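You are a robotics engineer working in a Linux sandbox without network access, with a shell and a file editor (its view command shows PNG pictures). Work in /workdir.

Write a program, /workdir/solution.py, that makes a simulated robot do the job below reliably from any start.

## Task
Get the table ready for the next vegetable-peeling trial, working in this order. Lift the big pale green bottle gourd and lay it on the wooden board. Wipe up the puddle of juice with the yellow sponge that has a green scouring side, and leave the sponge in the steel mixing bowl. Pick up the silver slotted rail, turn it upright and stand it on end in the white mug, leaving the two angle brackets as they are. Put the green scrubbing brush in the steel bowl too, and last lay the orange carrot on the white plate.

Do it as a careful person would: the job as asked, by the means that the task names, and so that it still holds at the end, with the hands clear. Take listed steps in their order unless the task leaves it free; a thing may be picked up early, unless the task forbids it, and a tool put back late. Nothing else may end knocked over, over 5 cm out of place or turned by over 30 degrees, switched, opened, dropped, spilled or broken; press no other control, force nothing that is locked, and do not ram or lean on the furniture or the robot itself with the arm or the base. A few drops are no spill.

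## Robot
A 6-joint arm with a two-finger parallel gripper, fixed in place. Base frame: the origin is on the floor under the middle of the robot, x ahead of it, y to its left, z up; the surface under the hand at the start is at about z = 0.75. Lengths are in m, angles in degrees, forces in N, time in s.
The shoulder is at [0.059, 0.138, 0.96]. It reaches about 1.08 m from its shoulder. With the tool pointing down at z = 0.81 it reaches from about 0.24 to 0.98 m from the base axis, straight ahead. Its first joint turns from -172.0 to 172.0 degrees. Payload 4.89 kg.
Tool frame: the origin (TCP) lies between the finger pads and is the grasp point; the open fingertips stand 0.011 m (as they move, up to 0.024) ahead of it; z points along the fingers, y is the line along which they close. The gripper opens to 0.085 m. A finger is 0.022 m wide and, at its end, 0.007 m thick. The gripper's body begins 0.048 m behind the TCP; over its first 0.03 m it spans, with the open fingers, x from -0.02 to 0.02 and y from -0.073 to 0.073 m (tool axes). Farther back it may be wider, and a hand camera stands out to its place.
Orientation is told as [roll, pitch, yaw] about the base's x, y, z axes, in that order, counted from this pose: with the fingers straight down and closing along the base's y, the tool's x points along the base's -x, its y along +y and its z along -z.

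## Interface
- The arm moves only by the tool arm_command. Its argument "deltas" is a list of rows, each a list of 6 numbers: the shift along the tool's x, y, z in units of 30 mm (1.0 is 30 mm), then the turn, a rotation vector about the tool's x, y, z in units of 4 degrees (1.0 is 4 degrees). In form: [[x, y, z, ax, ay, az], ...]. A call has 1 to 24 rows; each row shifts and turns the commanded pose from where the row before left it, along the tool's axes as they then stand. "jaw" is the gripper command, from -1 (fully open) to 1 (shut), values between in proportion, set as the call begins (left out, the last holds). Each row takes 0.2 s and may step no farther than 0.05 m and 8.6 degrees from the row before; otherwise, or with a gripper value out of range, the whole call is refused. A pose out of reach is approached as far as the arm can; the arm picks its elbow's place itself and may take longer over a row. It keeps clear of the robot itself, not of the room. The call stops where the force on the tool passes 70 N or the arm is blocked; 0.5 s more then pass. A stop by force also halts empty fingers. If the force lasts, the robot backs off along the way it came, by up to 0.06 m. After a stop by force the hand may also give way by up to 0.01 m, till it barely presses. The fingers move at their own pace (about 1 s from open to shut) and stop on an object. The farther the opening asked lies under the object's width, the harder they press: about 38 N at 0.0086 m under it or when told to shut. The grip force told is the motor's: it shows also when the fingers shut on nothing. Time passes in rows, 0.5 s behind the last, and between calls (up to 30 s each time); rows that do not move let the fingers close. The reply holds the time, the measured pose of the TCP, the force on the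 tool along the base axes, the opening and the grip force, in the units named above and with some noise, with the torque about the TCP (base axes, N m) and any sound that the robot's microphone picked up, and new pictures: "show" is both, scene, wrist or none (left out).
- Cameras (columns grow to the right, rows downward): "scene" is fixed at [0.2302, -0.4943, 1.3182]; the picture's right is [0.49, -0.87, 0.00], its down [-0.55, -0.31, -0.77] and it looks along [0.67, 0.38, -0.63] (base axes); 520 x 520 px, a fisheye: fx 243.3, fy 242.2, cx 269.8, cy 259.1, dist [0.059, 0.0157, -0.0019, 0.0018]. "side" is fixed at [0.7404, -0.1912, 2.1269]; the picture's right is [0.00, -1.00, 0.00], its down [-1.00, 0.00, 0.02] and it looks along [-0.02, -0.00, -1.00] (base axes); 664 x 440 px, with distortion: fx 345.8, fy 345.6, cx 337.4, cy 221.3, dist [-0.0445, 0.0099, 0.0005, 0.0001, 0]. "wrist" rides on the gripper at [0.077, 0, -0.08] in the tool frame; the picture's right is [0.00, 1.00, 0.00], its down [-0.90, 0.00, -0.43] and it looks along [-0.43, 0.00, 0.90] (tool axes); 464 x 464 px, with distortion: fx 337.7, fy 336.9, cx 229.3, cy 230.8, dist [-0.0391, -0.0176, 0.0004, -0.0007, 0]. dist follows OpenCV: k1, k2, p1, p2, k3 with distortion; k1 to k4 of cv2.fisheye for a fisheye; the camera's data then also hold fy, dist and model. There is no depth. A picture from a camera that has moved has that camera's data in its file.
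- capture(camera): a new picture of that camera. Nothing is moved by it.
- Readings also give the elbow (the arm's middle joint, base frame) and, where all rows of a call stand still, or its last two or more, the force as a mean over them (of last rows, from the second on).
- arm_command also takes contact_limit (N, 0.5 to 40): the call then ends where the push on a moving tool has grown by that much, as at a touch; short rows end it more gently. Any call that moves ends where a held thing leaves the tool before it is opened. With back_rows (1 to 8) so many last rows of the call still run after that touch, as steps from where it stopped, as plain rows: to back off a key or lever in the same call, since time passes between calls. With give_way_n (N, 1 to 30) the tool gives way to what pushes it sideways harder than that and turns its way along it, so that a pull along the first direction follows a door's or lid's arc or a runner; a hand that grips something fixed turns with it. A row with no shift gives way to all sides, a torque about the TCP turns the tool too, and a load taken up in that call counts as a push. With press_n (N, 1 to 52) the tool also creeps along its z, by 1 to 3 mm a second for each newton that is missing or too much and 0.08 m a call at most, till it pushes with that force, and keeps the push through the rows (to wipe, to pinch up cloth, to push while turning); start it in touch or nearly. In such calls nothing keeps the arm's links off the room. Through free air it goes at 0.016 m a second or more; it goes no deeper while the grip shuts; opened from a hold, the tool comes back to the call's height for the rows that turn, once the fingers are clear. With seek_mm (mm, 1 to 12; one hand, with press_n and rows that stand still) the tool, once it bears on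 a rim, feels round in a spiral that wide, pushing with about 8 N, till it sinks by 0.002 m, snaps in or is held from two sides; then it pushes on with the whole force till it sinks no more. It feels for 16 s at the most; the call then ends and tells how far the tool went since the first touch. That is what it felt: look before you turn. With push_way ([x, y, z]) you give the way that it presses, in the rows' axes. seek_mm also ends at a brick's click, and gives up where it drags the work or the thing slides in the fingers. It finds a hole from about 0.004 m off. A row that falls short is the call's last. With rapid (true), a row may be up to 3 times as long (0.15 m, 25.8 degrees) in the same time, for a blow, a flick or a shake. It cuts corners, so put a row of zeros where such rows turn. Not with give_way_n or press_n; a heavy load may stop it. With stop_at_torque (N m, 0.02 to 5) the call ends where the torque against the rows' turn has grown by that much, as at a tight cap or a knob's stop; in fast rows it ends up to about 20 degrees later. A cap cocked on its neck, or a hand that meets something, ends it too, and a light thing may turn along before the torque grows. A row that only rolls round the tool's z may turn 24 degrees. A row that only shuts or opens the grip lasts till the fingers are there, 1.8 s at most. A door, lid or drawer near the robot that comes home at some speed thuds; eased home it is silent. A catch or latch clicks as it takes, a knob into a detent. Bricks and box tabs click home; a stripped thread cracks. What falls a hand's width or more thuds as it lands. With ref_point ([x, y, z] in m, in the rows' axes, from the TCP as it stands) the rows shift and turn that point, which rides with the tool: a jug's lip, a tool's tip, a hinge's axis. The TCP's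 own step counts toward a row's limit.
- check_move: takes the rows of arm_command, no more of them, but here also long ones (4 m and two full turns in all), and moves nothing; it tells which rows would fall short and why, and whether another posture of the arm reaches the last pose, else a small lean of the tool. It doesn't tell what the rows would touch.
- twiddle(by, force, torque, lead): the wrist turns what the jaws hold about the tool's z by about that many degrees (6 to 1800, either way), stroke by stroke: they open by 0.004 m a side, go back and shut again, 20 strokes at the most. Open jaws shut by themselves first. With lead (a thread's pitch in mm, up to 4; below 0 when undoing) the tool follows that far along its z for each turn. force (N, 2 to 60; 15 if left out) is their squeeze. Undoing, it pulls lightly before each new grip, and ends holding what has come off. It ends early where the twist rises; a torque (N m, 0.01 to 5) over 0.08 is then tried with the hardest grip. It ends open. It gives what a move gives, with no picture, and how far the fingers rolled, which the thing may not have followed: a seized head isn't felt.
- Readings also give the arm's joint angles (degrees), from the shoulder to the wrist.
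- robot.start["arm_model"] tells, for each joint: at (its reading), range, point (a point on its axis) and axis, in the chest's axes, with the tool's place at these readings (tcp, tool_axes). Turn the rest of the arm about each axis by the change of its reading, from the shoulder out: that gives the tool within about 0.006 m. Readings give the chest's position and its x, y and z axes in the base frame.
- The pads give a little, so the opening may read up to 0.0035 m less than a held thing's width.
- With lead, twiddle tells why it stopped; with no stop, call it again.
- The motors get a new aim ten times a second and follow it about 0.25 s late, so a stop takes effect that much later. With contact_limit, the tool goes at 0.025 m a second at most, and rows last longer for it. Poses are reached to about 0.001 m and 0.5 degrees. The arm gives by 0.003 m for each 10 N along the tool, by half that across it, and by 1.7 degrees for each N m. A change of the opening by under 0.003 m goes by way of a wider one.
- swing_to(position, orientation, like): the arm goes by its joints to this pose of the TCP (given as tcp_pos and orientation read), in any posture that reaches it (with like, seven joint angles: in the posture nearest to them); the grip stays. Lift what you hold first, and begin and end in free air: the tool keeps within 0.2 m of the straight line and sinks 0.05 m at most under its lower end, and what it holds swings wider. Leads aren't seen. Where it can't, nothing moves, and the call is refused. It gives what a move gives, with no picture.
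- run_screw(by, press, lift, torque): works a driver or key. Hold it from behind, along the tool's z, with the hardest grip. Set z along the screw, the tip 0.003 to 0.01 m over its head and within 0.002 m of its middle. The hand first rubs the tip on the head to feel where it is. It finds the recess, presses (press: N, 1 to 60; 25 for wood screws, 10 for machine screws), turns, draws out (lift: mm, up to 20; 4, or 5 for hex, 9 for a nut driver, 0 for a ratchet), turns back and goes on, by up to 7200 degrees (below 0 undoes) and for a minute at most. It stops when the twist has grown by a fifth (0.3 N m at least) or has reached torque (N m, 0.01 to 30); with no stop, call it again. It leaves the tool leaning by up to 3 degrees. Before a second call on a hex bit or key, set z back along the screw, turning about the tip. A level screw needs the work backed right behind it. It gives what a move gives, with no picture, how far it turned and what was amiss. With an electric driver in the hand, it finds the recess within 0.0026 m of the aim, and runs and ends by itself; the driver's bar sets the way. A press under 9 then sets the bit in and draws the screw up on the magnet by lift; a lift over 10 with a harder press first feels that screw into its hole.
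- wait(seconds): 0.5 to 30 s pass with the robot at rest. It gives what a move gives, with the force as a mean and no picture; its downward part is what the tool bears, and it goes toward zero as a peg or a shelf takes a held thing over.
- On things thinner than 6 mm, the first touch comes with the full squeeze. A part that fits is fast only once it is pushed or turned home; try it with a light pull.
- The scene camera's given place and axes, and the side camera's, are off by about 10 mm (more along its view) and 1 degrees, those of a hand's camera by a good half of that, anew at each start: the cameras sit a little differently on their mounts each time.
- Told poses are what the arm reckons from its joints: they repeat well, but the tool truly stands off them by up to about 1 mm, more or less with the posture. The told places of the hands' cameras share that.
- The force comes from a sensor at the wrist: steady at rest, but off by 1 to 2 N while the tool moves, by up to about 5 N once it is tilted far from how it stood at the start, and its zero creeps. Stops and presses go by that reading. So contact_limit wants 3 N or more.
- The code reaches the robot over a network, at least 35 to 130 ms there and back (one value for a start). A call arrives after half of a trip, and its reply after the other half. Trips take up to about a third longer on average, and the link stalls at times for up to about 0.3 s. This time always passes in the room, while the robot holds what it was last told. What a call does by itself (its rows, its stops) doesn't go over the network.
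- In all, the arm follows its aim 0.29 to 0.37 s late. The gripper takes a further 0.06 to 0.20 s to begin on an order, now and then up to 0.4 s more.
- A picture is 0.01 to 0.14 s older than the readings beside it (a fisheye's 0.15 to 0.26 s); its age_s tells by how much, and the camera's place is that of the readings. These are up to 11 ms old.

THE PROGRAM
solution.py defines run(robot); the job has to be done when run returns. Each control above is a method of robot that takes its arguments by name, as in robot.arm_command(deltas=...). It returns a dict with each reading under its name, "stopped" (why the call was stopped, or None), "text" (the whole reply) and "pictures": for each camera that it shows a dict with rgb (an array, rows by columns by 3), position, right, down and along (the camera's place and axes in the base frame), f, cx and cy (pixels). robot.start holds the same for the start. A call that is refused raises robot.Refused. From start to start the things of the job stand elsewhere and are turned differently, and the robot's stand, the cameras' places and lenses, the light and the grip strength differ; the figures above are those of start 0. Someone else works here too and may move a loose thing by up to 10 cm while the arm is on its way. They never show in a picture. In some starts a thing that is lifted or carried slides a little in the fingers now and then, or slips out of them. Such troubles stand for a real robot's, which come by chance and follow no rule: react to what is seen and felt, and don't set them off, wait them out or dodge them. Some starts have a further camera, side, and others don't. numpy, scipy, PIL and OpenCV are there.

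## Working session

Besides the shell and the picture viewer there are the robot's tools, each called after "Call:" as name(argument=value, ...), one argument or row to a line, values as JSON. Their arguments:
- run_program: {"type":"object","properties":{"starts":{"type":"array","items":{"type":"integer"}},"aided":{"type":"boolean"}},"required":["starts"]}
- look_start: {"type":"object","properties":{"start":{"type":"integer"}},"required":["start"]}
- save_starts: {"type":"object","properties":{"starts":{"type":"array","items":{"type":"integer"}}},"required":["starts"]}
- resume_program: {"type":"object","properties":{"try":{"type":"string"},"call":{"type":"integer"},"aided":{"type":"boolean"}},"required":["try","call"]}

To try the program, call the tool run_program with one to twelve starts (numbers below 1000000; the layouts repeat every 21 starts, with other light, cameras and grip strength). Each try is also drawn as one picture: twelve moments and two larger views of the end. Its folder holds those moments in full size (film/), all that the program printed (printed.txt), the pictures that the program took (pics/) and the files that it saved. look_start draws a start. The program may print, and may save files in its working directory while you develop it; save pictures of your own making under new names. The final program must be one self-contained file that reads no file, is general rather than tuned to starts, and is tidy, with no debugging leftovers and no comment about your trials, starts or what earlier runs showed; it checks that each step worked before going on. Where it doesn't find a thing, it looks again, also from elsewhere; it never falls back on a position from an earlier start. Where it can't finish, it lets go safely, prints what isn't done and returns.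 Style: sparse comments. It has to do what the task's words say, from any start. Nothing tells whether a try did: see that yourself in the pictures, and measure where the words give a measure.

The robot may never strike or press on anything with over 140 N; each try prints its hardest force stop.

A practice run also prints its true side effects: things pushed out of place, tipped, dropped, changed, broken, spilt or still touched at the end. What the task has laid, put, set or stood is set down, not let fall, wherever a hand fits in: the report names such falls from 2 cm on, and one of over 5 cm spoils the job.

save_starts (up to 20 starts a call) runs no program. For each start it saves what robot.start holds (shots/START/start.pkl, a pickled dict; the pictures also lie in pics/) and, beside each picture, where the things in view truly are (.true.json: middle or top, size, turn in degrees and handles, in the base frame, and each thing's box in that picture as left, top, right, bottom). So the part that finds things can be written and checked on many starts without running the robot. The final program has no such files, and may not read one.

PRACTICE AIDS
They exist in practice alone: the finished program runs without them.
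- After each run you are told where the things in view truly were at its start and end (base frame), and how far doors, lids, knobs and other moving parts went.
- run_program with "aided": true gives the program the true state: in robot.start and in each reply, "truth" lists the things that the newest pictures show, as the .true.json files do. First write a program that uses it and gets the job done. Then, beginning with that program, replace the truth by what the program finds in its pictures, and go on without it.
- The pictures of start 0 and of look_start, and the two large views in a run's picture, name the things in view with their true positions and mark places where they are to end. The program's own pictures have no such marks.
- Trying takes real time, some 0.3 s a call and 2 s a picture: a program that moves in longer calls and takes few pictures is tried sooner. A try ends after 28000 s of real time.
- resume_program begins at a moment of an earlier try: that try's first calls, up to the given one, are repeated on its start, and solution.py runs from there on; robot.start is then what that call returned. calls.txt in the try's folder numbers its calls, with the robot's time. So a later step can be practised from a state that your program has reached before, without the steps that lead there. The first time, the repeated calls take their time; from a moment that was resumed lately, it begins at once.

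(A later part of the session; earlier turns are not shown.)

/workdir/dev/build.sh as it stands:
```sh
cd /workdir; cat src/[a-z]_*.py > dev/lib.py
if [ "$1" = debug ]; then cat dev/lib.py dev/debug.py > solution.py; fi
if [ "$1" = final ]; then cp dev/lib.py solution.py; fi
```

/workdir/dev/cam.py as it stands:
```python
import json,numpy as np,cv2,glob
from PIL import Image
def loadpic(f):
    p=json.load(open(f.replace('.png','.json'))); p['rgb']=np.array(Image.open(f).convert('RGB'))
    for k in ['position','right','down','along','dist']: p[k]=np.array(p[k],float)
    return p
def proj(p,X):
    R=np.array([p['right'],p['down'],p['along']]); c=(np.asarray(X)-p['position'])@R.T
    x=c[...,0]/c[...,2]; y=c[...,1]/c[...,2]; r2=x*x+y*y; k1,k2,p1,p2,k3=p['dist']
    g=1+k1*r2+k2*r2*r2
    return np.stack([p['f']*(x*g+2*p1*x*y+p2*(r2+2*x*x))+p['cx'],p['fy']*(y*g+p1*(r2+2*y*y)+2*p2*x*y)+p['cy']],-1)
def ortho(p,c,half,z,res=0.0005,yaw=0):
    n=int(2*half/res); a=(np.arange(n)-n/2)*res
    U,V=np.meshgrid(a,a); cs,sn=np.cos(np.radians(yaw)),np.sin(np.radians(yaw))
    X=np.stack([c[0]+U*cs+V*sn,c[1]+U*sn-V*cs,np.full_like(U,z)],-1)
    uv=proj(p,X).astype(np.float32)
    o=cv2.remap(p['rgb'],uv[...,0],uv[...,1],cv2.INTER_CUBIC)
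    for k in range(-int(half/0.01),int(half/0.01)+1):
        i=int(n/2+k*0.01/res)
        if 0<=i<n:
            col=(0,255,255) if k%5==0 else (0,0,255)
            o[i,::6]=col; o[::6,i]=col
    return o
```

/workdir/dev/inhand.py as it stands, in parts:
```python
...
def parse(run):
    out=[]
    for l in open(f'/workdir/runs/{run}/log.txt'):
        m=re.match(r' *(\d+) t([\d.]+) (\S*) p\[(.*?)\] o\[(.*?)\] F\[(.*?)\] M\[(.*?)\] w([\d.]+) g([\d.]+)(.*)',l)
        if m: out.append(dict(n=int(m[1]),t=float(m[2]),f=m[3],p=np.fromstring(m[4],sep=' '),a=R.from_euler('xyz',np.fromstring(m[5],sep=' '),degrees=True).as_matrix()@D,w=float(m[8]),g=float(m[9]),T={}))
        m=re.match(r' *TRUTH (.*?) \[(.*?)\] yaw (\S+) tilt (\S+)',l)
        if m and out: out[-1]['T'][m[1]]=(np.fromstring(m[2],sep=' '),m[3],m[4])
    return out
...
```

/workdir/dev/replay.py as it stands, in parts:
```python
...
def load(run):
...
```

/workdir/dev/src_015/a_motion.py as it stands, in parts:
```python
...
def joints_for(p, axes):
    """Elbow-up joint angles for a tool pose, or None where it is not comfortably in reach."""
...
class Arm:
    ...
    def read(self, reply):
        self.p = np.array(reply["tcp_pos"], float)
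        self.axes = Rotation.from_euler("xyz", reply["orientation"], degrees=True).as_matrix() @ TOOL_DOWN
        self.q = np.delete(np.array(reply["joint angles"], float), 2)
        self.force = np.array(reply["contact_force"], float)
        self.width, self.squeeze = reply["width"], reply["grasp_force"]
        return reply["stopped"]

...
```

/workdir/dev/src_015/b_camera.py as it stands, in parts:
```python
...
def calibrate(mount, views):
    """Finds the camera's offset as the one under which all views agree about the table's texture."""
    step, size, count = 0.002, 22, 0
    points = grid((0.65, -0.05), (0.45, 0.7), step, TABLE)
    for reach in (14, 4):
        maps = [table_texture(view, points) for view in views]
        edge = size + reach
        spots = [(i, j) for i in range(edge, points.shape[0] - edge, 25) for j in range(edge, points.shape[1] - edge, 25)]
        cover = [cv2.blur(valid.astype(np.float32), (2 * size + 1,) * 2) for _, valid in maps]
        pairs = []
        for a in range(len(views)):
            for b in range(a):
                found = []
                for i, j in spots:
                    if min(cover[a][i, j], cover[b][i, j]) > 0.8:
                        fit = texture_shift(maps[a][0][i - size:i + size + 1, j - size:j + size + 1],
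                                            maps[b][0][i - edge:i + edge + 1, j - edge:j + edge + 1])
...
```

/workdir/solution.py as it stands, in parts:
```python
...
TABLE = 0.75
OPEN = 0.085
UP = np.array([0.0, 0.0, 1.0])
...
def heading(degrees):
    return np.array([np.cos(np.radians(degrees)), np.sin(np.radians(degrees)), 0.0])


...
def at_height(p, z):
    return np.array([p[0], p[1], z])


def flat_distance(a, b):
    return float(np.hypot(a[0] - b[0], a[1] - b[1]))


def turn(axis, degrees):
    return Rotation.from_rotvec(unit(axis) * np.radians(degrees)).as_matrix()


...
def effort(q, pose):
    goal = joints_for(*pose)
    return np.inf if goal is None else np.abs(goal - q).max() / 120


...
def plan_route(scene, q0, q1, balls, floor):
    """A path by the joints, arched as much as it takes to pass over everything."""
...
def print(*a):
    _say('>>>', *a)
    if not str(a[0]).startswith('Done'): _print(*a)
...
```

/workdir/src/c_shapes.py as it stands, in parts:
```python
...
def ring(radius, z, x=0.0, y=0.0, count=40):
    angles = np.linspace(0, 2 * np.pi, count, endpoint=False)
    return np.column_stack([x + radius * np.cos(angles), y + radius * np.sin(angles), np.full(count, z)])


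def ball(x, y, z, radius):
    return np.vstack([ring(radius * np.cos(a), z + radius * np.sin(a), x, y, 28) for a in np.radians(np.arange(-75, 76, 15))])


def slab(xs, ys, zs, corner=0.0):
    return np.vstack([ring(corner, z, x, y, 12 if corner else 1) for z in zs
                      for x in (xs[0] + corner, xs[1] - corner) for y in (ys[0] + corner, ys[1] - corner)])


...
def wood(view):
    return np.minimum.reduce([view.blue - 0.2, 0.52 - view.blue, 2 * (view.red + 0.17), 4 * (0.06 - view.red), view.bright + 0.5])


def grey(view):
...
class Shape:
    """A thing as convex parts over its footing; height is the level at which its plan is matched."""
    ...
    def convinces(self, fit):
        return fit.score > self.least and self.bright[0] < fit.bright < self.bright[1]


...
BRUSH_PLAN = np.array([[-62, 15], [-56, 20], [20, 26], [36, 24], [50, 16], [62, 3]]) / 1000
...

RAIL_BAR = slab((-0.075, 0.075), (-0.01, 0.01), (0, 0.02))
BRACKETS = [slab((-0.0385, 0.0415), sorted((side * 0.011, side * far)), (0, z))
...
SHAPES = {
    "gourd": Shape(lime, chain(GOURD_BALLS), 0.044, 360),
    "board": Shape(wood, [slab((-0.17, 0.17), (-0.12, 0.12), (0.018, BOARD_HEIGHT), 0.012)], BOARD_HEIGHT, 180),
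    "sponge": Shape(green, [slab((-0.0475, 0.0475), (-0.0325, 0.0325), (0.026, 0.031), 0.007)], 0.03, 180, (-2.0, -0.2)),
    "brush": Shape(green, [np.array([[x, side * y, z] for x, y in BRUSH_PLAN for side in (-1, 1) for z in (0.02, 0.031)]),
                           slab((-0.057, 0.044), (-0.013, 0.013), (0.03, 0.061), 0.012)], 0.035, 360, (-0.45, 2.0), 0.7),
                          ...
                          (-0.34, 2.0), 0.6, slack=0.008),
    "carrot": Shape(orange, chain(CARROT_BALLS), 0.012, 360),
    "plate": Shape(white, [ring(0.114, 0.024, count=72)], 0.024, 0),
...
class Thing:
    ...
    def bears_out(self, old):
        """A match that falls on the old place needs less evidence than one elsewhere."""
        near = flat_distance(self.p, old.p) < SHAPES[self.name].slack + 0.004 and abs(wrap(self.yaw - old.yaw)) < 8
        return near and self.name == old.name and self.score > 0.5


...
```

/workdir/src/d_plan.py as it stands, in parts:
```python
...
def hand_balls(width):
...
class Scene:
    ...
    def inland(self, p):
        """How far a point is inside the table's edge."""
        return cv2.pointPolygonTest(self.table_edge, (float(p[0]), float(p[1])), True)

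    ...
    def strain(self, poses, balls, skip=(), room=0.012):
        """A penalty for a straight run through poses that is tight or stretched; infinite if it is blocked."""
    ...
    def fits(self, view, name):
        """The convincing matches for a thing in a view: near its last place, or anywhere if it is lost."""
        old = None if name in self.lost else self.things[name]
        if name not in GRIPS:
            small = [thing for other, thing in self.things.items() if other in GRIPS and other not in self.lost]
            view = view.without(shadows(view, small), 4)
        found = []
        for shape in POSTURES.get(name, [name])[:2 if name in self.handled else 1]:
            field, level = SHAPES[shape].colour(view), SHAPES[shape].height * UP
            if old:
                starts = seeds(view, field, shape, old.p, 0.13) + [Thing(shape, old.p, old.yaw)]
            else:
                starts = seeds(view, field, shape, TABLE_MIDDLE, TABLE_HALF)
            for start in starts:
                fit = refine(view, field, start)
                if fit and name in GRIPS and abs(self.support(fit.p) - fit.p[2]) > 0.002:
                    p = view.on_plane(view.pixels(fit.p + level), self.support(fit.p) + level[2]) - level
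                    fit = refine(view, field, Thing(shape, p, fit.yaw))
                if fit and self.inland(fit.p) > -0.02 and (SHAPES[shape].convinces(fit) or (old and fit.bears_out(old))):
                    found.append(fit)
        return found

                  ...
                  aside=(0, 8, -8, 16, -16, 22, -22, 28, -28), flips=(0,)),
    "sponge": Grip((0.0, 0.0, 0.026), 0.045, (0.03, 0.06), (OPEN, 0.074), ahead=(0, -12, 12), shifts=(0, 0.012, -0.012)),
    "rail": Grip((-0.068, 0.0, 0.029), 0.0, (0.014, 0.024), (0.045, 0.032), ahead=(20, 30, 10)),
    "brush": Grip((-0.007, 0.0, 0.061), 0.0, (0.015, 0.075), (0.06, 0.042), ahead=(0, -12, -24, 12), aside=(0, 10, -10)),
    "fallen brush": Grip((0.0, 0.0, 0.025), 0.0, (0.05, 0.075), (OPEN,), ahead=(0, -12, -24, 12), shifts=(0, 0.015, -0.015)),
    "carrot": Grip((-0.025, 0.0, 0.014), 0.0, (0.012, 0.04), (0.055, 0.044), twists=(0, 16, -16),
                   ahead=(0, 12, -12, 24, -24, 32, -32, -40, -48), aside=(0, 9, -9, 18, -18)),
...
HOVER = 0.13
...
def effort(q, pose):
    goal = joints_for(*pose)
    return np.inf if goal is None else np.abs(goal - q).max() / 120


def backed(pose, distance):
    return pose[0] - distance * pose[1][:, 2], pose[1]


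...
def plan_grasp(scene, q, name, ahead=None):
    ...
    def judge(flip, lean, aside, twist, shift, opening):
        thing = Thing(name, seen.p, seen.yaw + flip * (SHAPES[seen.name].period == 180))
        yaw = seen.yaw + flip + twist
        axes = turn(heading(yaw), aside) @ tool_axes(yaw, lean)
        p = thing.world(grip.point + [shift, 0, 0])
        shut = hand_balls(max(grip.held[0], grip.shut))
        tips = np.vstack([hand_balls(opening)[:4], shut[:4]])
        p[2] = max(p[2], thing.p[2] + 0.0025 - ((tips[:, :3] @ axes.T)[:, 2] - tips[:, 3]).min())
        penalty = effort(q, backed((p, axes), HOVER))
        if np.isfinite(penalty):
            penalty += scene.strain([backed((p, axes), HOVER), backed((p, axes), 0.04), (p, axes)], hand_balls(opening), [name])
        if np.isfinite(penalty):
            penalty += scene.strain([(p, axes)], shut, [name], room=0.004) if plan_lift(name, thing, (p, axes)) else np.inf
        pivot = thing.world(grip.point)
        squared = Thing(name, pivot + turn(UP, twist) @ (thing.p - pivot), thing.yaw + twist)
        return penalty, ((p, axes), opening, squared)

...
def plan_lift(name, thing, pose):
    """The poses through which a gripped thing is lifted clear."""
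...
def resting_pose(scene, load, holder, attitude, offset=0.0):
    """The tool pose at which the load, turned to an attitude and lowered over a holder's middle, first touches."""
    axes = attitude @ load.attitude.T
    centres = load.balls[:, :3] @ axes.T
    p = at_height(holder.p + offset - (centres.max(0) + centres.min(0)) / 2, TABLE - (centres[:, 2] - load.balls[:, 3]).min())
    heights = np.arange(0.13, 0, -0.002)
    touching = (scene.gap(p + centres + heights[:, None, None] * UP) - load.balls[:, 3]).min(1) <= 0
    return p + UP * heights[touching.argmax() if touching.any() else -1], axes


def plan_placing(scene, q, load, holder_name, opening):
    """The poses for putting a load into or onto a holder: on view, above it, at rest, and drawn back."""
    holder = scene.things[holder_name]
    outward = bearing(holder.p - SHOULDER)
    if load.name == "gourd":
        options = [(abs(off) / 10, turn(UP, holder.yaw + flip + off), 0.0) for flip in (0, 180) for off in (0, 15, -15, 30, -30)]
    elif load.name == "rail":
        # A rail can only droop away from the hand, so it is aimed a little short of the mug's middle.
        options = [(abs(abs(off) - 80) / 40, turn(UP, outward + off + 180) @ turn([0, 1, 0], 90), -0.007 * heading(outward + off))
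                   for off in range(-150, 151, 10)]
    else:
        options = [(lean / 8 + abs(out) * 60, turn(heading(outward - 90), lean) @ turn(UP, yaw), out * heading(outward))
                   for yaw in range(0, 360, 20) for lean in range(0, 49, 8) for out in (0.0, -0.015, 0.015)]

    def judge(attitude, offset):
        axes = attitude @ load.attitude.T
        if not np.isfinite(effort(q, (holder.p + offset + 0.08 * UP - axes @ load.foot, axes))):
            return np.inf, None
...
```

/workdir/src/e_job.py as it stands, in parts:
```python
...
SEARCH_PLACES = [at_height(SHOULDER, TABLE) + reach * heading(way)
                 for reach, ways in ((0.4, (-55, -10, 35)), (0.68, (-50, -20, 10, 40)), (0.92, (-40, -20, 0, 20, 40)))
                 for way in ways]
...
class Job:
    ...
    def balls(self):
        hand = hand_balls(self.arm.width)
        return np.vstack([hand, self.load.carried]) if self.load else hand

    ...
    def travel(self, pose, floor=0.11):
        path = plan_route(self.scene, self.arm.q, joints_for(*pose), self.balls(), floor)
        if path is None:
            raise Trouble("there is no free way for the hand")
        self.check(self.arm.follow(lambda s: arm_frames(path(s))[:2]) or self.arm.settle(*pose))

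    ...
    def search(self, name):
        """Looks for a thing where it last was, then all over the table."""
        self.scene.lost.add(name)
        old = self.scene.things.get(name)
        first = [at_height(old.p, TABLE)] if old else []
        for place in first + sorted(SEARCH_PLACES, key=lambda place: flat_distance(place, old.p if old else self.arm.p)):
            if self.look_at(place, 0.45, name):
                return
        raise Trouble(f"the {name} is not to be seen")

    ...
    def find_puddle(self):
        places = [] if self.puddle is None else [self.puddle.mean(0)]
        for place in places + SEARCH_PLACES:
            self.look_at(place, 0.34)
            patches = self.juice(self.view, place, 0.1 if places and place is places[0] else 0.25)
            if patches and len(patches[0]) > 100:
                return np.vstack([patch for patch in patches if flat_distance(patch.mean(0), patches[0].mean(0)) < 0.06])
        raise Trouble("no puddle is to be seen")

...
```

```bash
cd /workdir; python3 - <<'EOF'
def sub(path, old, new):
    s=open(path).read(); assert s.count(old)==1, (path, old, s.count(old)); open(path,'w').write(s.replace(old,new))
sub('src/e_job.py','''        path = plan_route(self.scene, self.arm.q, joints_for(*pose), self.balls(), floor)
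''','''        goal = joints_for(*pose)
        path = None if goal is None else plan_route(self.scene, self.arm.q, goal, self.balls(), floor)
''')
s=open('src/a_motion.py').read()
if not s.startswith('"""'):
    open('src/a_motion.py','w').write('"""Gets the table ready for a peeling trial, guided by the hand camera and the wrist\'s force sensor."""\n'+s)
EOF
sh dev/build.sh final; awk 'length>120 {print FILENAME": "FNR": "length}' src/*.py; python3 -m pyflakes solution.py 2>&1 | head; grep -n "#" solution.py; grep -n -E "open\(|pickle|truth|import " solution.py; python3 - <<'EOF'
import ast,re
s=open('/workdir/solution.py').read(); t=ast.parse(s)
names=[n.name for n in ast.walk(t) if isinstance(n,(ast.FunctionDef,ast.ClassDef))]+[x.id for n in t.body if isinstance(n,ast.Assign) for tg in n.targets for x in ast.walk(tg) if isinstance(x,ast.Name)]
print('unused:',[n for n in names if len(re.findall(r'\b'+n+r'\b',s))<2])
EOF
```

```text
src/b_camera.py: 171: 122
src/c_shapes.py: 11: 126
src/c_shapes.py: 36: 130
src/c_shapes.py: 91: 121
src/c_shapes.py: 92: 122
src/c_shapes.py: 93: 121
src/c_shapes.py: 94: 123
src/d_plan.py: 147: 121
src/d_plan.py: 218: 121
src/d_plan.py: 220: 121
src/d_plan.py: 221: 125
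src/d_plan.py: 324: 128
src/d_plan.py: 326: 123
src/d_plan.py: 366: 126
src/d_plan.py: 377: 129
src/d_plan.py: 380: 130
src/e_job.py: 132: 121
src/e_job.py: 297: 121
python3.13: No module named pyflakes
27:# ---------------------------------------------------------------- geometry
114:# ---------------------------------------------------------------- moving
184:# ---------------------------------------------------------------- seeing
383:# ---------------------------------------------------------------- the things and how they look
652:# ---------------------------------------------------------------- keeping clear
854:# ---------------------------------------------------------------- choosing poses
1028:        # A rail can only droop away from the hand, so it is aimed a little short of the mug's middle.
1117:# ---------------------------------------------------------------- the job
1119:# Reach and bearing of the place looked at, the camera's distance, and the tool's yaw and lean.
1138:    # ---- going about
1196:    # ---- looking
1259:    # ---- picking up and setting down
1355:        # A rail that stops low may be on the table beside the mug, which is worth a second look.
1399:    # ---- the steps
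2:import copy
3:import itertools
5:import cv2
6:import numpy as np
7:from scipy import ndimage
8:from scipy.optimize import least_squares
9:from scipy.spatial.transform import Rotation
unused: []
```

```bash
cd /workdir; python3 - <<'EOF'
def sub(path, old, new):
    s=open(path).read(); assert s.count(old)==1, (path, old, s.count(old)); open(path,'w').write(s.replace(old,new))
sub('src/b_camera.py','''        spots = [(i, j) for i in range(edge, points.shape[0] - edge, 25) for j in range(edge, points.shape[1] - edge, 25)]
''','''        spots = list(itertools.product(*(range(edge, length - edge, 25) for length in points.shape[:2])))
''')
sub('src/c_shapes.py','''    return np.vstack([ring(radius * np.cos(a), z + radius * np.sin(a), x, y, 28) for a in np.radians(np.arange(-75, 76, 15))])
''','''    latitudes = np.radians(np.arange(-75, 76, 15))
    return np.vstack([ring(radius * np.cos(a), z + radius * np.sin(a), x, y, 28) for a in latitudes])
''')
sub('src/c_shapes.py','''    return np.minimum.reduce([view.blue - 0.2, 0.52 - view.blue, 2 * (view.red + 0.17), 4 * (0.06 - view.red), view.bright + 0.5])
''','''    return np.minimum.reduce([view.blue - 0.2, 0.52 - view.blue, 2 * (view.red + 0.17), 4 * (0.06 - view.red),
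                              view.bright + 0.5])
''')
s=open('src/c_shapes.py').read()
a=s.index('    "sponge": Shape('); b=s.index('    "carrot": Shape(')
s=s[:a]+'''    "sponge": Shape(green, [SPONGE_PAD], 0.03, 180, (-2.0, -0.2)),
    "brush": Shape(green, [BRUSH_BACK, BRUSH_HANDLE], 0.035, 360, (-0.45, 2.0), 0.7),
    "fallen brush": Shape(green_with_bristles, [BRUSH_FLANK], 0.026, 180, (-0.34, 2.0), 0.6, slack=0.008),
'''+s[b:]
s=s.replace('''RAIL_BAR = slab(''','''SPONGE_PAD = slab((-0.0475, 0.0475), (-0.0325, 0.0325), (0.026, 0.031), 0.007)
BRUSH_BACK = np.array([[x, side * y, z] for x, y in BRUSH_PLAN for side in (-1, 1) for z in (0.02, 0.031)])
BRUSH_HANDLE = slab((-0.057, 0.044), (-0.013, 0.013), (0.03, 0.061), 0.012)
BRUSH_FLANK = slab((-0.057, 0.057), (-0.029, 0.029), (0.018, 0.034), 0.016)
RAIL_BAR = slab(''')
open('src/c_shapes.py','w').write(s)
sub('src/d_plan.py','''                if fit and self.inland(fit.p) > -0.02 and (SHAPES[shape].convinces(fit) or (old and fit.bears_out(old))):
                    found.append(fit)
''','''                if fit and self.inland(fit.p) > -0.02:
                    if SHAPES[shape].convinces(fit) or (old and fit.bears_out(old)):
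                        found.append(fit)
''')
sub('src/d_plan.py','''(OPEN, 0.074), ahead=(0, -12, 12), shifts=(0, 0.012, -0.012)),''','''(OPEN, 0.074), ahead=(0, -12, 12),
                   shifts=(0, 0.012, -0.012)),''')
sub('src/d_plan.py','''(0.06, 0.042), ahead=(0, -12, -24, 12), aside=(0, 10, -10)),''','''(0.06, 0.042), ahead=(0, -12, -24, 12),
                  aside=(0, 10, -10)),''')
sub('src/d_plan.py','''(OPEN,), ahead=(0, -12, -24, 12), shifts=(0, 0.015, -0.015)),''','''(OPEN,), ahead=(0, -12, -24, 12),
                         shifts=(0, 0.015, -0.015)),''')
sub('src/d_plan.py','''        penalty = effort(q, backed((p, axes), HOVER))
        if np.isfinite(penalty):
            penalty += scene.strain([backed((p, axes), HOVER), backed((p, axes), 0.04), (p, axes)], hand_balls(opening), [name])
        if np.isfinite(penalty):
            penalty += scene.strain([(p, axes)], shut, [name], room=0.004) if plan_lift(name, thing, (p, axes)) else np.inf
''','''        pose = p, axes
        penalty = effort(q, backed(pose, HOVER))
        if np.isfinite(penalty):
            penalty += scene.strain([backed(pose, HOVER), backed(pose, 0.04), pose], hand_balls(opening), [name])
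        if np.isfinite(penalty):
            penalty += scene.strain([pose], shut, [name], room=0.004) if plan_lift(name, thing, pose) else np.inf
''')
sub('src/d_plan.py','''        return penalty, ((p, axes), opening, squared)''','''        return penalty, (pose, opening, squared)''')
sub('src/d_plan.py','''    p = at_height(holder.p + offset - (centres.max(0) + centres.min(0)) / 2, TABLE - (centres[:, 2] - load.balls[:, 3]).min())
''','''    middle, lowest = (centres.max(0) + centres.min(0)) / 2, (centres[:, 2] - load.balls[:, 3]).min()
    p = at_height(holder.p + offset - middle, TABLE - lowest)
''')
sub('src/d_plan.py','''turn(UP, holder.yaw + flip + off), 0.0) for flip in (0, 180) for off in (0, 15, -15, 30, -30)]''','''turn(UP, holder.yaw + flip + off), 0.0)
                   for flip in (0, 180) for off in (0, 15, -15, 30, -30)]''')
sub('src/d_plan.py','''turn([0, 1, 0], 90), -0.007 * heading(outward + off))
                   for off in range(-150, 151, 10)]''','''turn([0, 1, 0], 90),
                    -0.007 * heading(outward + off)) for off in range(-150, 151, 10)]''')
sub('src/e_job.py','''        for place in first + sorted(SEARCH_PLACES, key=lambda place: flat_distance(place, old.p if old else self.arm.p)):
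''','''        origin = old.p if old else self.arm.p
        for place in first + sorted(SEARCH_PLACES, key=lambda place: flat_distance(place, origin)):
''')
sub('src/e_job.py','''                return np.vstack([patch for patch in patches if flat_distance(patch.mean(0), patches[0].mean(0)) < 0.06])
''','''                middle = patches[0].mean(0)
                return np.vstack([patch for patch in patches if flat_distance(patch.mean(0), middle) < 0.06])
''')
EOF
cd dev; python3 t12.py > /tmp/before.txt; sh build.sh final; python3 t12.py > /tmp/after.txt; cmp /tmp/before.txt /tmp/after.txt && echo same plans; python3 t21.py 019; cd ..; awk 'length>120' solution.py | wc -l; wc -l solution.py; md5sum solution.py; cp solution.py dev/final_a.py
```

```text
same plans
019_start5 8.8s carrot:7mm m1.15 mug:18mm m1.26
0
1512 solution.py
6297bb7d5ccb688110ddc2417d414bc5  solution.py
```

Call:
run_program(
  starts=[105,106,107,108,109,110,111,112,113,114,115,116],
)

```text
start 105: the program ran to its end; ended at 257 s after 131 calls; force stops 0; side effects: none; picture: runs/020_start105/film.png
truly, at the start (base frame, m): bottle gourd middle [0.818, 0.052, 0.794], turned -29.0 degrees; board top [0.45, 0.2, 0.772], turned -90.0 degrees; sponge middle [0.571, -0.133, 0.766]; steel mixing bowl middle [0.876, -0.531, 0.8], turned -97.0 degrees; slotted rail middle [0.719, -0.228, 0.76], turned -90.0 degrees; mug middle [0.668, -0.5, 0.797], turned -16.0 degrees; vegetable brush middle [0.454, -0.14, 0.782], turned 102.0 degrees; carrot middle [0.833, 0.513, 0.766], turned -143.0 degrees; dinner plate middle [0.4, -0.525, 0.762], turned 136.0 degrees; wooden board middle [0.45, 0.2, 0.761], turned -90.0 degrees
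truly, at the end (base frame, m): bottle gourd middle [0.449, 0.201, 0.816], turned -90.0 degrees; board top [0.45, 0.2, 0.772], turned -90.0 degrees; sponge middle [0.879, -0.532, 0.773]; steel mixing bowl middle [0.876, -0.531, 0.8], turned -97.0 degrees; slotted rail middle [0.648, -0.497, 0.832], turned -50.0 degrees; mug middle [0.668, -0.5, 0.797], turned -16.0 degrees; vegetable brush middle [0.876, -0.534, 0.82], turned 0.0 degrees; carrot middle [0.398, -0.52, 0.784], turned 120.0 degrees; dinner plate middle [0.4, -0.525, 0.762], turned 136.0 degrees
Done: finding the things.
Done: gourd on the board.
Done: puddle wiped up.
Done: sponge in the bowl.
Done: rail upright in the mug.
Done: brush in the bowl.
Done: carrot on the plate.

start 106: the program ran to its end; ended at 263 s after 129 calls; force stops 0; side effects: none; picture: runs/020_start106/film.png
truly, at the start (base frame, m): bottle gourd middle [0.818, 0.001, 0.794], turned -29.0 degrees; board top [0.45, 0.15, 0.772], turned -90.0 degrees; sponge middle [0.621, -0.19, 0.766]; steel mixing bowl middle [0.852, -0.623, 0.8], turned 91.0 degrees; slotted rail middle [0.719, -0.278, 0.76], turned -90.0 degrees; mug middle [0.611, -0.547, 0.797], turned -130.0 degrees; vegetable brush middle [0.497, -0.204, 0.782], turned -76.0 degrees; carrot middle [0.76, 0.389, 0.766], turned -66.0 degrees; dinner plate middle [0.41, -0.4, 0.762], turned -90.0 degrees; angle bracket middle [0.72, -0.247, 0.77], turned -90.0 degrees; angle bracket middle [0.721, -0.309, 0.77], turned 90.0 degrees; wooden board middle [0.45, 0.15, 0.761], turned -90.0 degrees
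truly, at the end (base frame, m): bottle gourd middle [0.451, 0.147, 0.816], turned -89.0 degrees; board top [0.45, 0.15, 0.772], turned -90.0 degrees; sponge middle [0.854, -0.626, 0.772]; steel mixing bowl middle [0.852, -0.623, 0.8], turned 91.0 degrees; slotted rail middle [0.624, -0.532, 0.832], turned -53.0 degrees; mug middle [0.611, -0.547, 0.797], turned -130.0 degrees; vegetable brush middle [0.855, -0.623, 0.82], turned 160.0 degrees; carrot middle [0.41, -0.404, 0.785], turned -79.0 degrees; dinner plate middle [0.41, -0.4, 0.762], turned -90.0 degrees
Done: finding the things.
Done: gourd on the board.
Done: puddle wiped up.
Done: sponge in the bowl.
Done: rail upright in the mug.
Done: brush in the bowl.
Done: carrot on the plate.

start 107: the program ran to its end; ended at 279 s after 139 calls; force stops 0; side effects: none; picture: runs/020_start107/film.png
truly, at the start (base frame, m): bottle gourd middle [0.818, 0.151, 0.794], turned -29.0 degrees; board top [0.445, 0.296, 0.772], turned 104.0 degrees; sponge middle [0.726, -0.017, 0.766]; steel mixing bowl middle [0.884, -0.455, 0.8], turned -20.0 degrees; slotted rail middle [0.719, -0.128, 0.76], turned -90.0 degrees; mug middle [0.609, -0.278, 0.797], turned 130.0 degrees; vegetable brush middle [0.433, -0.055, 0.782], turned -75.0 degrees; carrot middle [0.799, 0.549, 0.766], turned 141.0 degrees; dinner plate middle [0.377, -0.347, 0.762], turned -169.0 degrees; wooden board middle [0.445, 0.296, 0.761], turned 104.0 degrees; angle bracket middle [0.72, -0.097, 0.77], turned -90.0 degrees; angle bracket middle [0.721, -0.159, 0.77], turned 90.0 degrees
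truly, at the end (base frame, m): bottle gourd middle [0.443, 0.294, 0.816], turned -77.0 degrees; board top [0.445, 0.296, 0.772], turned 104.0 degrees; sponge middle [0.887, -0.456, 0.773]; steel mixing bowl middle [0.884, -0.455, 0.8], turned -20.0 degrees; slotted rail middle [0.618, -0.296, 0.832], turned -37.0 degrees; mug middle [0.609, -0.278, 0.797], turned 130.0 degrees; vegetable brush middle [0.887, -0.455, 0.82], turned -160.0 degrees; carrot middle [0.382, -0.35, 0.784], turned -20.0 degrees; dinner plate middle [0.377, -0.347, 0.762], turned -169.0 degrees
Done: finding the things.
Done: gourd on the board.
Done: puddle wiped up.
Done: sponge in the bowl.
Done: rail upright in the mug.
Done: brush in the bowl.
Done: carrot on the plate.

start 108: the program ran to its end; ended at 257 s after 127 calls; force stops 0; side effects: none; picture: runs/020_start108/film.png
truly, at the start (base frame, m): bottle gourd middle [0.868, 0.001, 0.794], turned -29.0 degrees; board top [0.483, 0.157, 0.772], turned -26.0 degrees; sponge middle [0.628, -0.196, 0.766]; steel mixing bowl middle [0.911, -0.61, 0.8], turned -149.0 degrees; slotted rail middle [0.769, -0.278, 0.76], turned -90.0 degrees; mug middle [0.676, -0.647, 0.797], turned -118.0 degrees; vegetable brush middle [0.337, -0.185, 0.782], turned -134.0 degrees; carrot middle [0.843, 0.242, 0.766], turned 39.0 degrees; dinner plate middle [0.425, -0.453, 0.762], turned 131.0 degrees; angle bracket middle [0.77, -0.247, 0.77], turned -90.0 degrees; angle bracket middle [0.771, -0.309, 0.77], turned 90.0 degrees
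truly, at the end (base frame, m): bottle gourd middle [0.482, 0.155, 0.816], turned -26.0 degrees; board top [0.483, 0.157, 0.772], turned -26.0 degrees; sponge middle [0.908, -0.61, 0.772]; steel mixing bowl middle [0.907, -0.609, 0.8], turned -150.0 degrees; slotted rail middle [0.684, -0.627, 0.832], turned -6.0 degrees; mug middle [0.676, -0.647, 0.797], turned -118.0 degrees; vegetable brush middle [0.909, -0.615, 0.819], turned -61.0 degrees; carrot middle [0.428, -0.452, 0.785], turned 21.0 degrees; dinner plate middle [0.425, -0.453, 0.762], turned 131.0 degrees
Done: finding the things.
Done: gourd on the board.
Done: puddle wiped up.
Done: sponge in the bowl.
Done: rail upright in the mug.
Done: brush in the bowl.
Done: carrot on the plate.

start 109: the program ran to its end; ended at 268 s after 138 calls; force stops 0; side effects: none; picture: runs/020_start109/film.png
truly, at the start (base frame, m): bottle gourd middle [0.818, 0.052, 0.794], turned -29.0 degrees; board top [0.435, 0.195, 0.772], turned 139.0 degrees; sponge middle [0.589, -0.142, 0.766]; steel mixing bowl middle [0.897, -0.449, 0.8], turned -150.0 degrees; slotted rail middle [0.719, -0.228, 0.76], turned -90.0 degrees; mug middle [0.517, -0.56, 0.797], turned 51.0 degrees; vegetable brush middle [0.454, -0.114, 0.782], turned -28.0 degrees; carrot middle [0.74, 0.42, 0.766], turned -169.0 degrees; dinner plate middle [0.374, -0.339, 0.762], turned -104.0 degrees; angle bracket middle [0.721, -0.259, 0.77], turned 90.0 degrees
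truly, at the end (base frame, m): bottle gourd middle [0.435, 0.192, 0.816], turned -42.0 degrees; board top [0.435, 0.195, 0.772], turned 139.0 degrees; sponge middle [0.9, -0.451, 0.772]; steel mixing bowl middle [0.897, -0.449, 0.8], turned -150.0 degrees; slotted rail middle [0.502, -0.577, 0.832], turned 118.0 degrees; mug middle [0.517, -0.56, 0.797], turned 51.0 degrees; vegetable brush middle [0.899, -0.452, 0.82], turned 100.0 degrees; carrot middle [0.378, -0.338, 0.785], turned 40.0 degrees; dinner plate middle [0.374, -0.339, 0.762], turned -105.0 degrees
Done: finding the things.
Done: gourd on the board.
Done: puddle wiped up.
Done: sponge in the bowl.
Done: rail upright in the mug.
Done: brush in the bowl.
Done: carrot on the plate.

start 110: the program ran to its end; ended at 271 s after 131 calls; force stops 0; side effects: none; picture: runs/020_start110/film.png
truly, at the start (base frame, m): bottle gourd middle [0.818, 0.152, 0.794], turned -29.0 degrees; board top [0.45, 0.3, 0.772], turned -90.0 degrees; sponge middle [0.595, -0.037, 0.766]; steel mixing bowl middle [0.86, -0.31, 0.8], turned -90.0 degrees; slotted rail middle [0.719, -0.128, 0.76], turned -90.0 degrees; mug middle [0.721, -0.495, 0.797], turned -97.0 degrees; vegetable brush middle [0.282, -0.115, 0.782], turned -57.0 degrees; carrot middle [0.729, 0.681, 0.766], turned -110.0 degrees; dinner plate middle [0.385, -0.38, 0.762], turned 81.0 degrees; angle bracket middle [0.72, -0.097, 0.77], turned -90.0 degrees; angle bracket middle [0.721, -0.159, 0.77], turned 90.0 degrees
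truly, at the end (base frame, m): bottle gourd middle [0.45, 0.298, 0.816], turned -90.0 degrees; board top [0.45, 0.3, 0.772], turned -90.0 degrees; sponge middle [0.86, -0.31, 0.772]; steel mixing bowl middle [0.86, -0.31, 0.8], turned -90.0 degrees; slotted rail middle [0.721, -0.48, 0.832], turned -45.0 degrees; mug middle [0.721, -0.495, 0.797], turned -97.0 degrees; vegetable brush middle [0.859, -0.312, 0.819], turned -140.0 degrees; carrot middle [0.381, -0.376, 0.784], turned 141.0 degrees; dinner plate middle [0.385, -0.38, 0.762], turned 81.0 degrees
Done: finding the things.
Done: gourd on the board.
Done: puddle wiped up.
Done: sponge in the bowl.
Done: rail upright in the mug.
Done: brush in the bowl.
Done: carrot on the plate.

start 111: the program ran to its end; ended at 254 s after 129 calls; force stops 0; side effects: none; picture: runs/020_start111/film.png
truly, at the start (base frame, m): bottle gourd middle [0.818, 0.152, 0.794], turned -29.0 degrees; board top [0.45, 0.3, 0.772], turned -90.0 degrees; sponge middle [0.515, -0.048, 0.766]; steel mixing bowl middle [0.827, -0.339, 0.8], turned 6.0 degrees; slotted rail middle [0.719, -0.128, 0.76], turned -90.0 degrees; mug middle [0.515, -0.186, 0.797], turned 121.0 degrees; vegetable brush middle [0.316, 0.025, 0.782], turned -131.0 degrees; carrot middle [0.817, 0.395, 0.766], turned -74.0 degrees; dinner plate middle [0.418, -0.444, 0.762], turned 120.0 degrees; wooden board middle [0.45, 0.3, 0.761], turned -90.0 degrees
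truly, at the end (base frame, m): bottle gourd middle [0.45, 0.3, 0.816], turned -91.0 degrees; board top [0.45, 0.3, 0.772], turned -90.0 degrees; sponge middle [0.827, -0.338, 0.771]; steel mixing bowl middle [0.827, -0.339, 0.8], turned 6.0 degrees; slotted rail middle [0.522, -0.208, 0.832], turned 147.0 degrees; mug middle [0.515, -0.186, 0.797], turned 121.0 degrees; vegetable brush middle [0.828, -0.34, 0.819], turned -80.0 degrees; carrot middle [0.418, -0.448, 0.785], turned -80.0 degrees; dinner plate middle [0.418, -0.444, 0.762], turned 120.0 degrees; courgette middle [0.45, -0.745, 0.776], turned -2.0 degrees; aubergine middle [0.46, -0.825, 0.794], turned 3.0 degrees; produce tray middle [0.46, -0.785, 0.759], turned 1.0 degrees
Done: finding the things.
Done: gourd on the board.
Done: puddle wiped up.
Done: sponge in the bowl.
Done: rail upright in the mug.
Done: brush in the bowl.
Done: carrot on the plate.

start 112: the program ran to its end; ended at 287 s after 138 calls; force stops 0; side effects: none; picture: runs/020_start112/film.png
truly, at the start (base frame, m): bottle gourd middle [0.918, 0.202, 0.794], turned -29.0 degrees; board top [0.55, 0.35, 0.772], turned -90.0 degrees; sponge middle [0.627, 0.031, 0.766]; steel mixing bowl middle [0.854, -0.313, 0.8], turned -171.0 degrees; slotted rail middle [0.819, -0.078, 0.76], turned -90.0 degrees; mug middle [0.611, -0.454, 0.797], turned -130.0 degrees; vegetable brush middle [0.387, 0.075, 0.782], turned -94.0 degrees; carrot middle [0.962, 0.377, 0.766], turned 167.0 degrees; dinner plate middle [0.489, -0.173, 0.762], turned -69.0 degrees; angle bracket middle [0.82, -0.047, 0.77], turned -90.0 degrees; angle bracket middle [0.821, -0.109, 0.77], turned 90.0 degrees
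truly, at the end (base frame, m): bottle gourd middle [0.55, 0.346, 0.816], turned -90.0 degrees; board top [0.55, 0.35, 0.772], turned -90.0 degrees; sponge middle [0.854, -0.313, 0.772]; steel mixing bowl middle [0.854, -0.313, 0.8], turned -171.0 degrees; slotted rail middle [0.616, -0.444, 0.832], turned 132.0 degrees; mug middle [0.611, -0.454, 0.797], turned -130.0 degrees; vegetable brush middle [0.849, -0.314, 0.819], turned -20.0 degrees; carrot middle [0.49, -0.168, 0.785], turned 80.0 degrees; dinner plate middle [0.489, -0.173, 0.762], turned -69.0 degrees
Done: finding the things.
Done: gourd on the board.
Done: puddle wiped up.
Done: sponge in the bowl.
Done: rail upright in the mug.
Done: brush in the bowl.
Done: carrot on the plate.

start 113: the program ran to its end; ended at 267 s after 129 calls; force stops 0; side effects: none; picture: runs/020_start113/film.png
truly, at the start (base frame, m): bottle gourd middle [0.818, 0.001, 0.794], turned -29.0 degrees; board top [0.448, 0.164, 0.772], turned -118.0 degrees; sponge middle [0.589, -0.279, 0.766]; steel mixing bowl middle [0.877, -0.549, 0.8], turned -55.0 degrees; slotted rail middle [0.719, -0.278, 0.76], turned -90.0 degrees; mug middle [0.624, -0.446, 0.797], turned -71.0 degrees; vegetable brush middle [0.467, -0.111, 0.782], turned 150.0 degrees; carrot middle [0.814, 0.39, 0.766], turned -107.0 degrees; dinner plate middle [0.375, -0.523, 0.762], turned 51.0 degrees
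truly, at the end (base frame, m): bottle gourd middle [0.453, 0.164, 0.816], turned 63.0 degrees; board top [0.448, 0.164, 0.772], turned -118.0 degrees; sponge middle [0.871, -0.544, 0.772]; steel mixing bowl middle [0.873, -0.547, 0.8], turned -55.0 degrees; slotted rail middle [0.622, -0.424, 0.832], turned -47.0 degrees; mug middle [0.624, -0.446, 0.797], turned -71.0 degrees; vegetable brush middle [0.88, -0.551, 0.819], turned 1.0 degrees; carrot middle [0.372, -0.515, 0.783], turned 121.0 degrees; dinner plate middle [0.375, -0.523, 0.762], turned 51.0 degrees
Done: finding the things.
Done: gourd on the board.
Done: puddle wiped up.
Done: sponge in the bowl.
Done: rail upright in the mug.
Done: brush in the bowl.
Done: carrot on the plate.

start 114: the program ran to its end; ended at 274 s after 140 calls; force stops 0; side effects: none; picture: runs/020_start114/film.png
truly, at the start (base frame, m): bottle gourd middle [0.868, 0.152, 0.794], turned -29.0 degrees; board top [0.482, 0.308, 0.772], turned 163.0 degrees; sponge middle [0.709, -0.017, 0.766]; steel mixing bowl middle [0.94, -0.415, 0.8], turned 107.0 degrees; slotted rail middle [0.769, -0.128, 0.76], turned -90.0 degrees; mug middle [0.694, -0.454, 0.797], turned 152.0 degrees; vegetable brush middle [0.531, 0.038, 0.782], turned -125.0 degrees; carrot middle [0.806, 0.397, 0.766], turned 92.0 degrees; dinner plate middle [0.428, -0.209, 0.762], turned -153.0 degrees; angle bracket middle [0.77, -0.097, 0.77], turned -90.0 degrees; angle bracket middle [0.771, -0.159, 0.77], turned 90.0 degrees
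truly, at the end (base frame, m): bottle gourd middle [0.48, 0.305, 0.816], turned -18.0 degrees; board top [0.482, 0.308, 0.772], turned 163.0 degrees; sponge middle [0.941, -0.416, 0.771]; steel mixing bowl middle [0.94, -0.415, 0.8], turned 107.0 degrees; slotted rail middle [0.704, -0.465, 0.832], turned 135.0 degrees; mug middle [0.694, -0.454, 0.797], turned 152.0 degrees; vegetable brush middle [0.945, -0.417, 0.819], turned 160.0 degrees; carrot middle [0.43, -0.211, 0.785], turned -19.0 degrees; dinner plate middle [0.428, -0.209, 0.762], turned -153.0 degrees
Done: finding the things.
Done: gourd on the board.
Done: puddle wiped up.
Done: sponge in the bowl.
Done: rail upright in the mug.
Done: brush in the bowl.
Done: carrot on the plate.

start 115: the program ran to its end; ended at 257 s after 132 calls; force stops 0; side effects: none; picture: runs/020_start115/film.png
truly, at the start (base frame, m): bottle gourd middle [0.818, 0.051, 0.794], turned -29.0 degrees; board top [0.45, 0.2, 0.772], turned -90.0 degrees; sponge middle [0.578, -0.124, 0.766]; steel mixing bowl middle [0.886, -0.488, 0.8], turned 133.0 degrees; slotted rail middle [0.719, -0.228, 0.76], turned -90.0 degrees; mug middle [0.634, -0.501, 0.797], turned 139.0 degrees; vegetable brush middle [0.341, -0.245, 0.782], turned -2.0 degrees; carrot middle [0.928, 0.458, 0.766], turned -15.0 degrees; dinner plate middle [0.41, -0.483, 0.762], turned 108.0 degrees; wooden board middle [0.45, 0.2, 0.761], turned -90.0 degrees
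truly, at the end (base frame, m): bottle gourd middle [0.45, 0.201, 0.816], turned -91.0 degrees; sponge middle [0.889, -0.491, 0.772]; steel mixing bowl middle [0.886, -0.488, 0.8], turned 133.0 degrees; slotted rail middle [0.643, -0.516, 0.832], turned -51.0 degrees; mug middle [0.634, -0.501, 0.797], turned 139.0 degrees; vegetable brush middle [0.888, -0.494, 0.82], turned 100.0 degrees; carrot middle [0.417, -0.471, 0.779], turned -139.0 degrees; dinner plate middle [0.41, -0.483, 0.762], turned 108.0 degrees
Done: finding the things.
Done: gourd on the board.
Done: puddle wiped up.
Done: sponge in the bowl.
Done: rail upright in the mug.
Done: brush in the bowl.
Done: carrot on the plate.

start 116: the program ran to its end; ended at 273 s after 132 calls; force stops 0; side effects: none; picture: runs/020_start116/film.png
truly, at the start (base frame, m): bottle gourd middle [0.918, 0.051, 0.794], turned -29.0 degrees; board top [0.55, 0.2, 0.772], turned -90.0 degrees; sponge middle [0.615, -0.243, 0.766]; steel mixing bowl middle [0.97, -0.466, 0.8], turned 36.0 degrees; slotted rail middle [0.819, -0.228, 0.76], turned -90.0 degrees; mug middle [0.708, -0.376, 0.797], turned 121.0 degrees; vegetable brush middle [0.571, -0.065, 0.782], turned -87.0 degrees; carrot middle [0.901, 0.544, 0.766], turned 156.0 degrees; dinner plate middle [0.481, -0.492, 0.762], turned -101.0 degrees; wooden board middle [0.55, 0.2, 0.761], turned -90.0 degrees
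truly, at the end (base frame, m): bottle gourd middle [0.549, 0.199, 0.816], turned -90.0 degrees; board top [0.55, 0.2, 0.772], turned -90.0 degrees; sponge middle [0.963, -0.463, 0.771]; steel mixing bowl middle [0.963, -0.463, 0.8], turned 36.0 degrees; slotted rail middle [0.713, -0.395, 0.832], turned 139.0 degrees; mug middle [0.708, -0.376, 0.797], turned 121.0 degrees; vegetable brush middle [0.966, -0.467, 0.819], turned 161.0 degrees; carrot middle [0.485, -0.493, 0.785], turned 19.0 degrees; dinner plate middle [0.481, -0.492, 0.762], turned -101.0 degrees
Done: finding the things.
Done: gourd on the board.
Done: puddle wiped up.
Done: sponge in the bowl.
Done: rail upright in the mug.
Done: brush in the bowl.
Done: carrot on the plate.
```

```bash
cd /workdir/dev; ls ../runs/020_start105/film; sed -n '30,34p;52,70p' ../runs/020_start105/calls.txt | cut -c1-170; cat data.py | head -40
```

```text
00_0s.png
01_17s.png
02_47s.png
03_65s.png
04_83s.png
05_100s.png
06_111s.png
07_135s.png
08_162s.png
09_192s.png
10_227s.png
11_257s.png
30 64.7 s arm_command
31 67.6 s arm_command
32 69.0 s arm_command
33 70.2 s arm_command
34 71.4 s arm_command
52 99.5 s arm_command
53 103.5 s arm_command
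54 105.0 s arm_command
55 106.7 s arm_command
56 109.4 s arm_command
57 110.3 s arm_command
58 111.3 s arm_command
59 113.0 s arm_command
60 115.7 s arm_command
61 116.7 s arm_command
62 118.4 s arm_command
63 120.2 s arm_command
64 120.2 s capture
65 124.4 s arm_command
66 125.3 s arm_command
67 125.4 s capture
68 131.6 s arm_command
69 135.3 s arm_command
70 136.8 s arm_command
import json,glob,numpy as np
from cam import loadpic
from mont import mont
from PIL import Image
from lib import *
def views(run,mount=None):
    d=f'/workdir/runs/{run}'; log=json.load(open(d+'/log.json'))
    fs=sorted(glob.glob(d+'/pics/*_wrist.png'))[1:]
    mount=mount or Mount()
    V=[]
    for f,l in zip(fs,log):
        v=View(loadpic(f),mount,np.array(l['p']),np.array(l['axes']),l.get('width',0.085)); v.truth={t['name']:t for t in l['truth']}; v.file=f; V.append(v)
    return mount,V
def save(ims,cols,labels=None,sc=1):
    ims=[np.clip(i,0,255).astype(np.uint8) for i in ims]
    if sc!=1: ims=[cv2.resize(i,None,fx=sc,fy=sc,interpolation=cv2.INTER_AREA if sc<1 else cv2.INTER_CUBIC) for i in ims]
    Image.fromarray(mont(ims,cols,labels)).save('/workdir/dev/m.png')
def true_pose(T,n):
    N={'gourd':'bottle gourd','board':'board','sponge':'sponge','brush':'vegetable brush','carrot':'carrot','plate':'dinner plate','bowl':'steel mixing bowl','mug':'mug','rail in brackets':'slotted rail','rail':'slotted rail'}
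    t=T.get(N[n])
    if t is None: return None
    c=np.array(t.get('centre',t.get('top'))); yaw=t.get('yaw',0)
    if n=='sponge':
        k=np.array(t['corners']); d=[k[1]-k[0],k[2]-k[1]]; yaw=bearing(max(d,key=np.linalg.norm))
    if n=='mug': c=c-heading(yaw)*0.019
    if n.startswith('rail'): yaw+=90
    return c,yaw
def draw(v,things):
    im=v.rgb.copy()*np.where(v.free,1,0.6)[...,None]+(~v.free)[...,None]*[0,0,60]
    for t in things:
        for u in v.pixels(t.world(silhouette(v,t)[0])).round().astype(int):
            if 0<=u[0]<im.shape[1] and 0<=u[1]<im.shape[0]: im[u[1],u[0]]=[255,0,255]
    return im
CAM=np.column_stack([[0,1,0],[-0.9035,0,-0.4286],[-0.4286,0,0.9035]])
def anyview(f,m,w=0.085):
    p=loadpic(f); A=np.column_stack([p['right'],p['down'],p['along']]); tool=A@CAM.T
    return View(p,m,p['position']-tool@LENS,tool,w)
def dots(im,v,P,col=(0,255,255)):
    for u in v.pixels(P).round().astype(int).reshape(-1,2):
        if 0<=u[0]<im.shape[1] and 0<=u[1]<im.shape[0]: im[u[1],u[0]]=col
```

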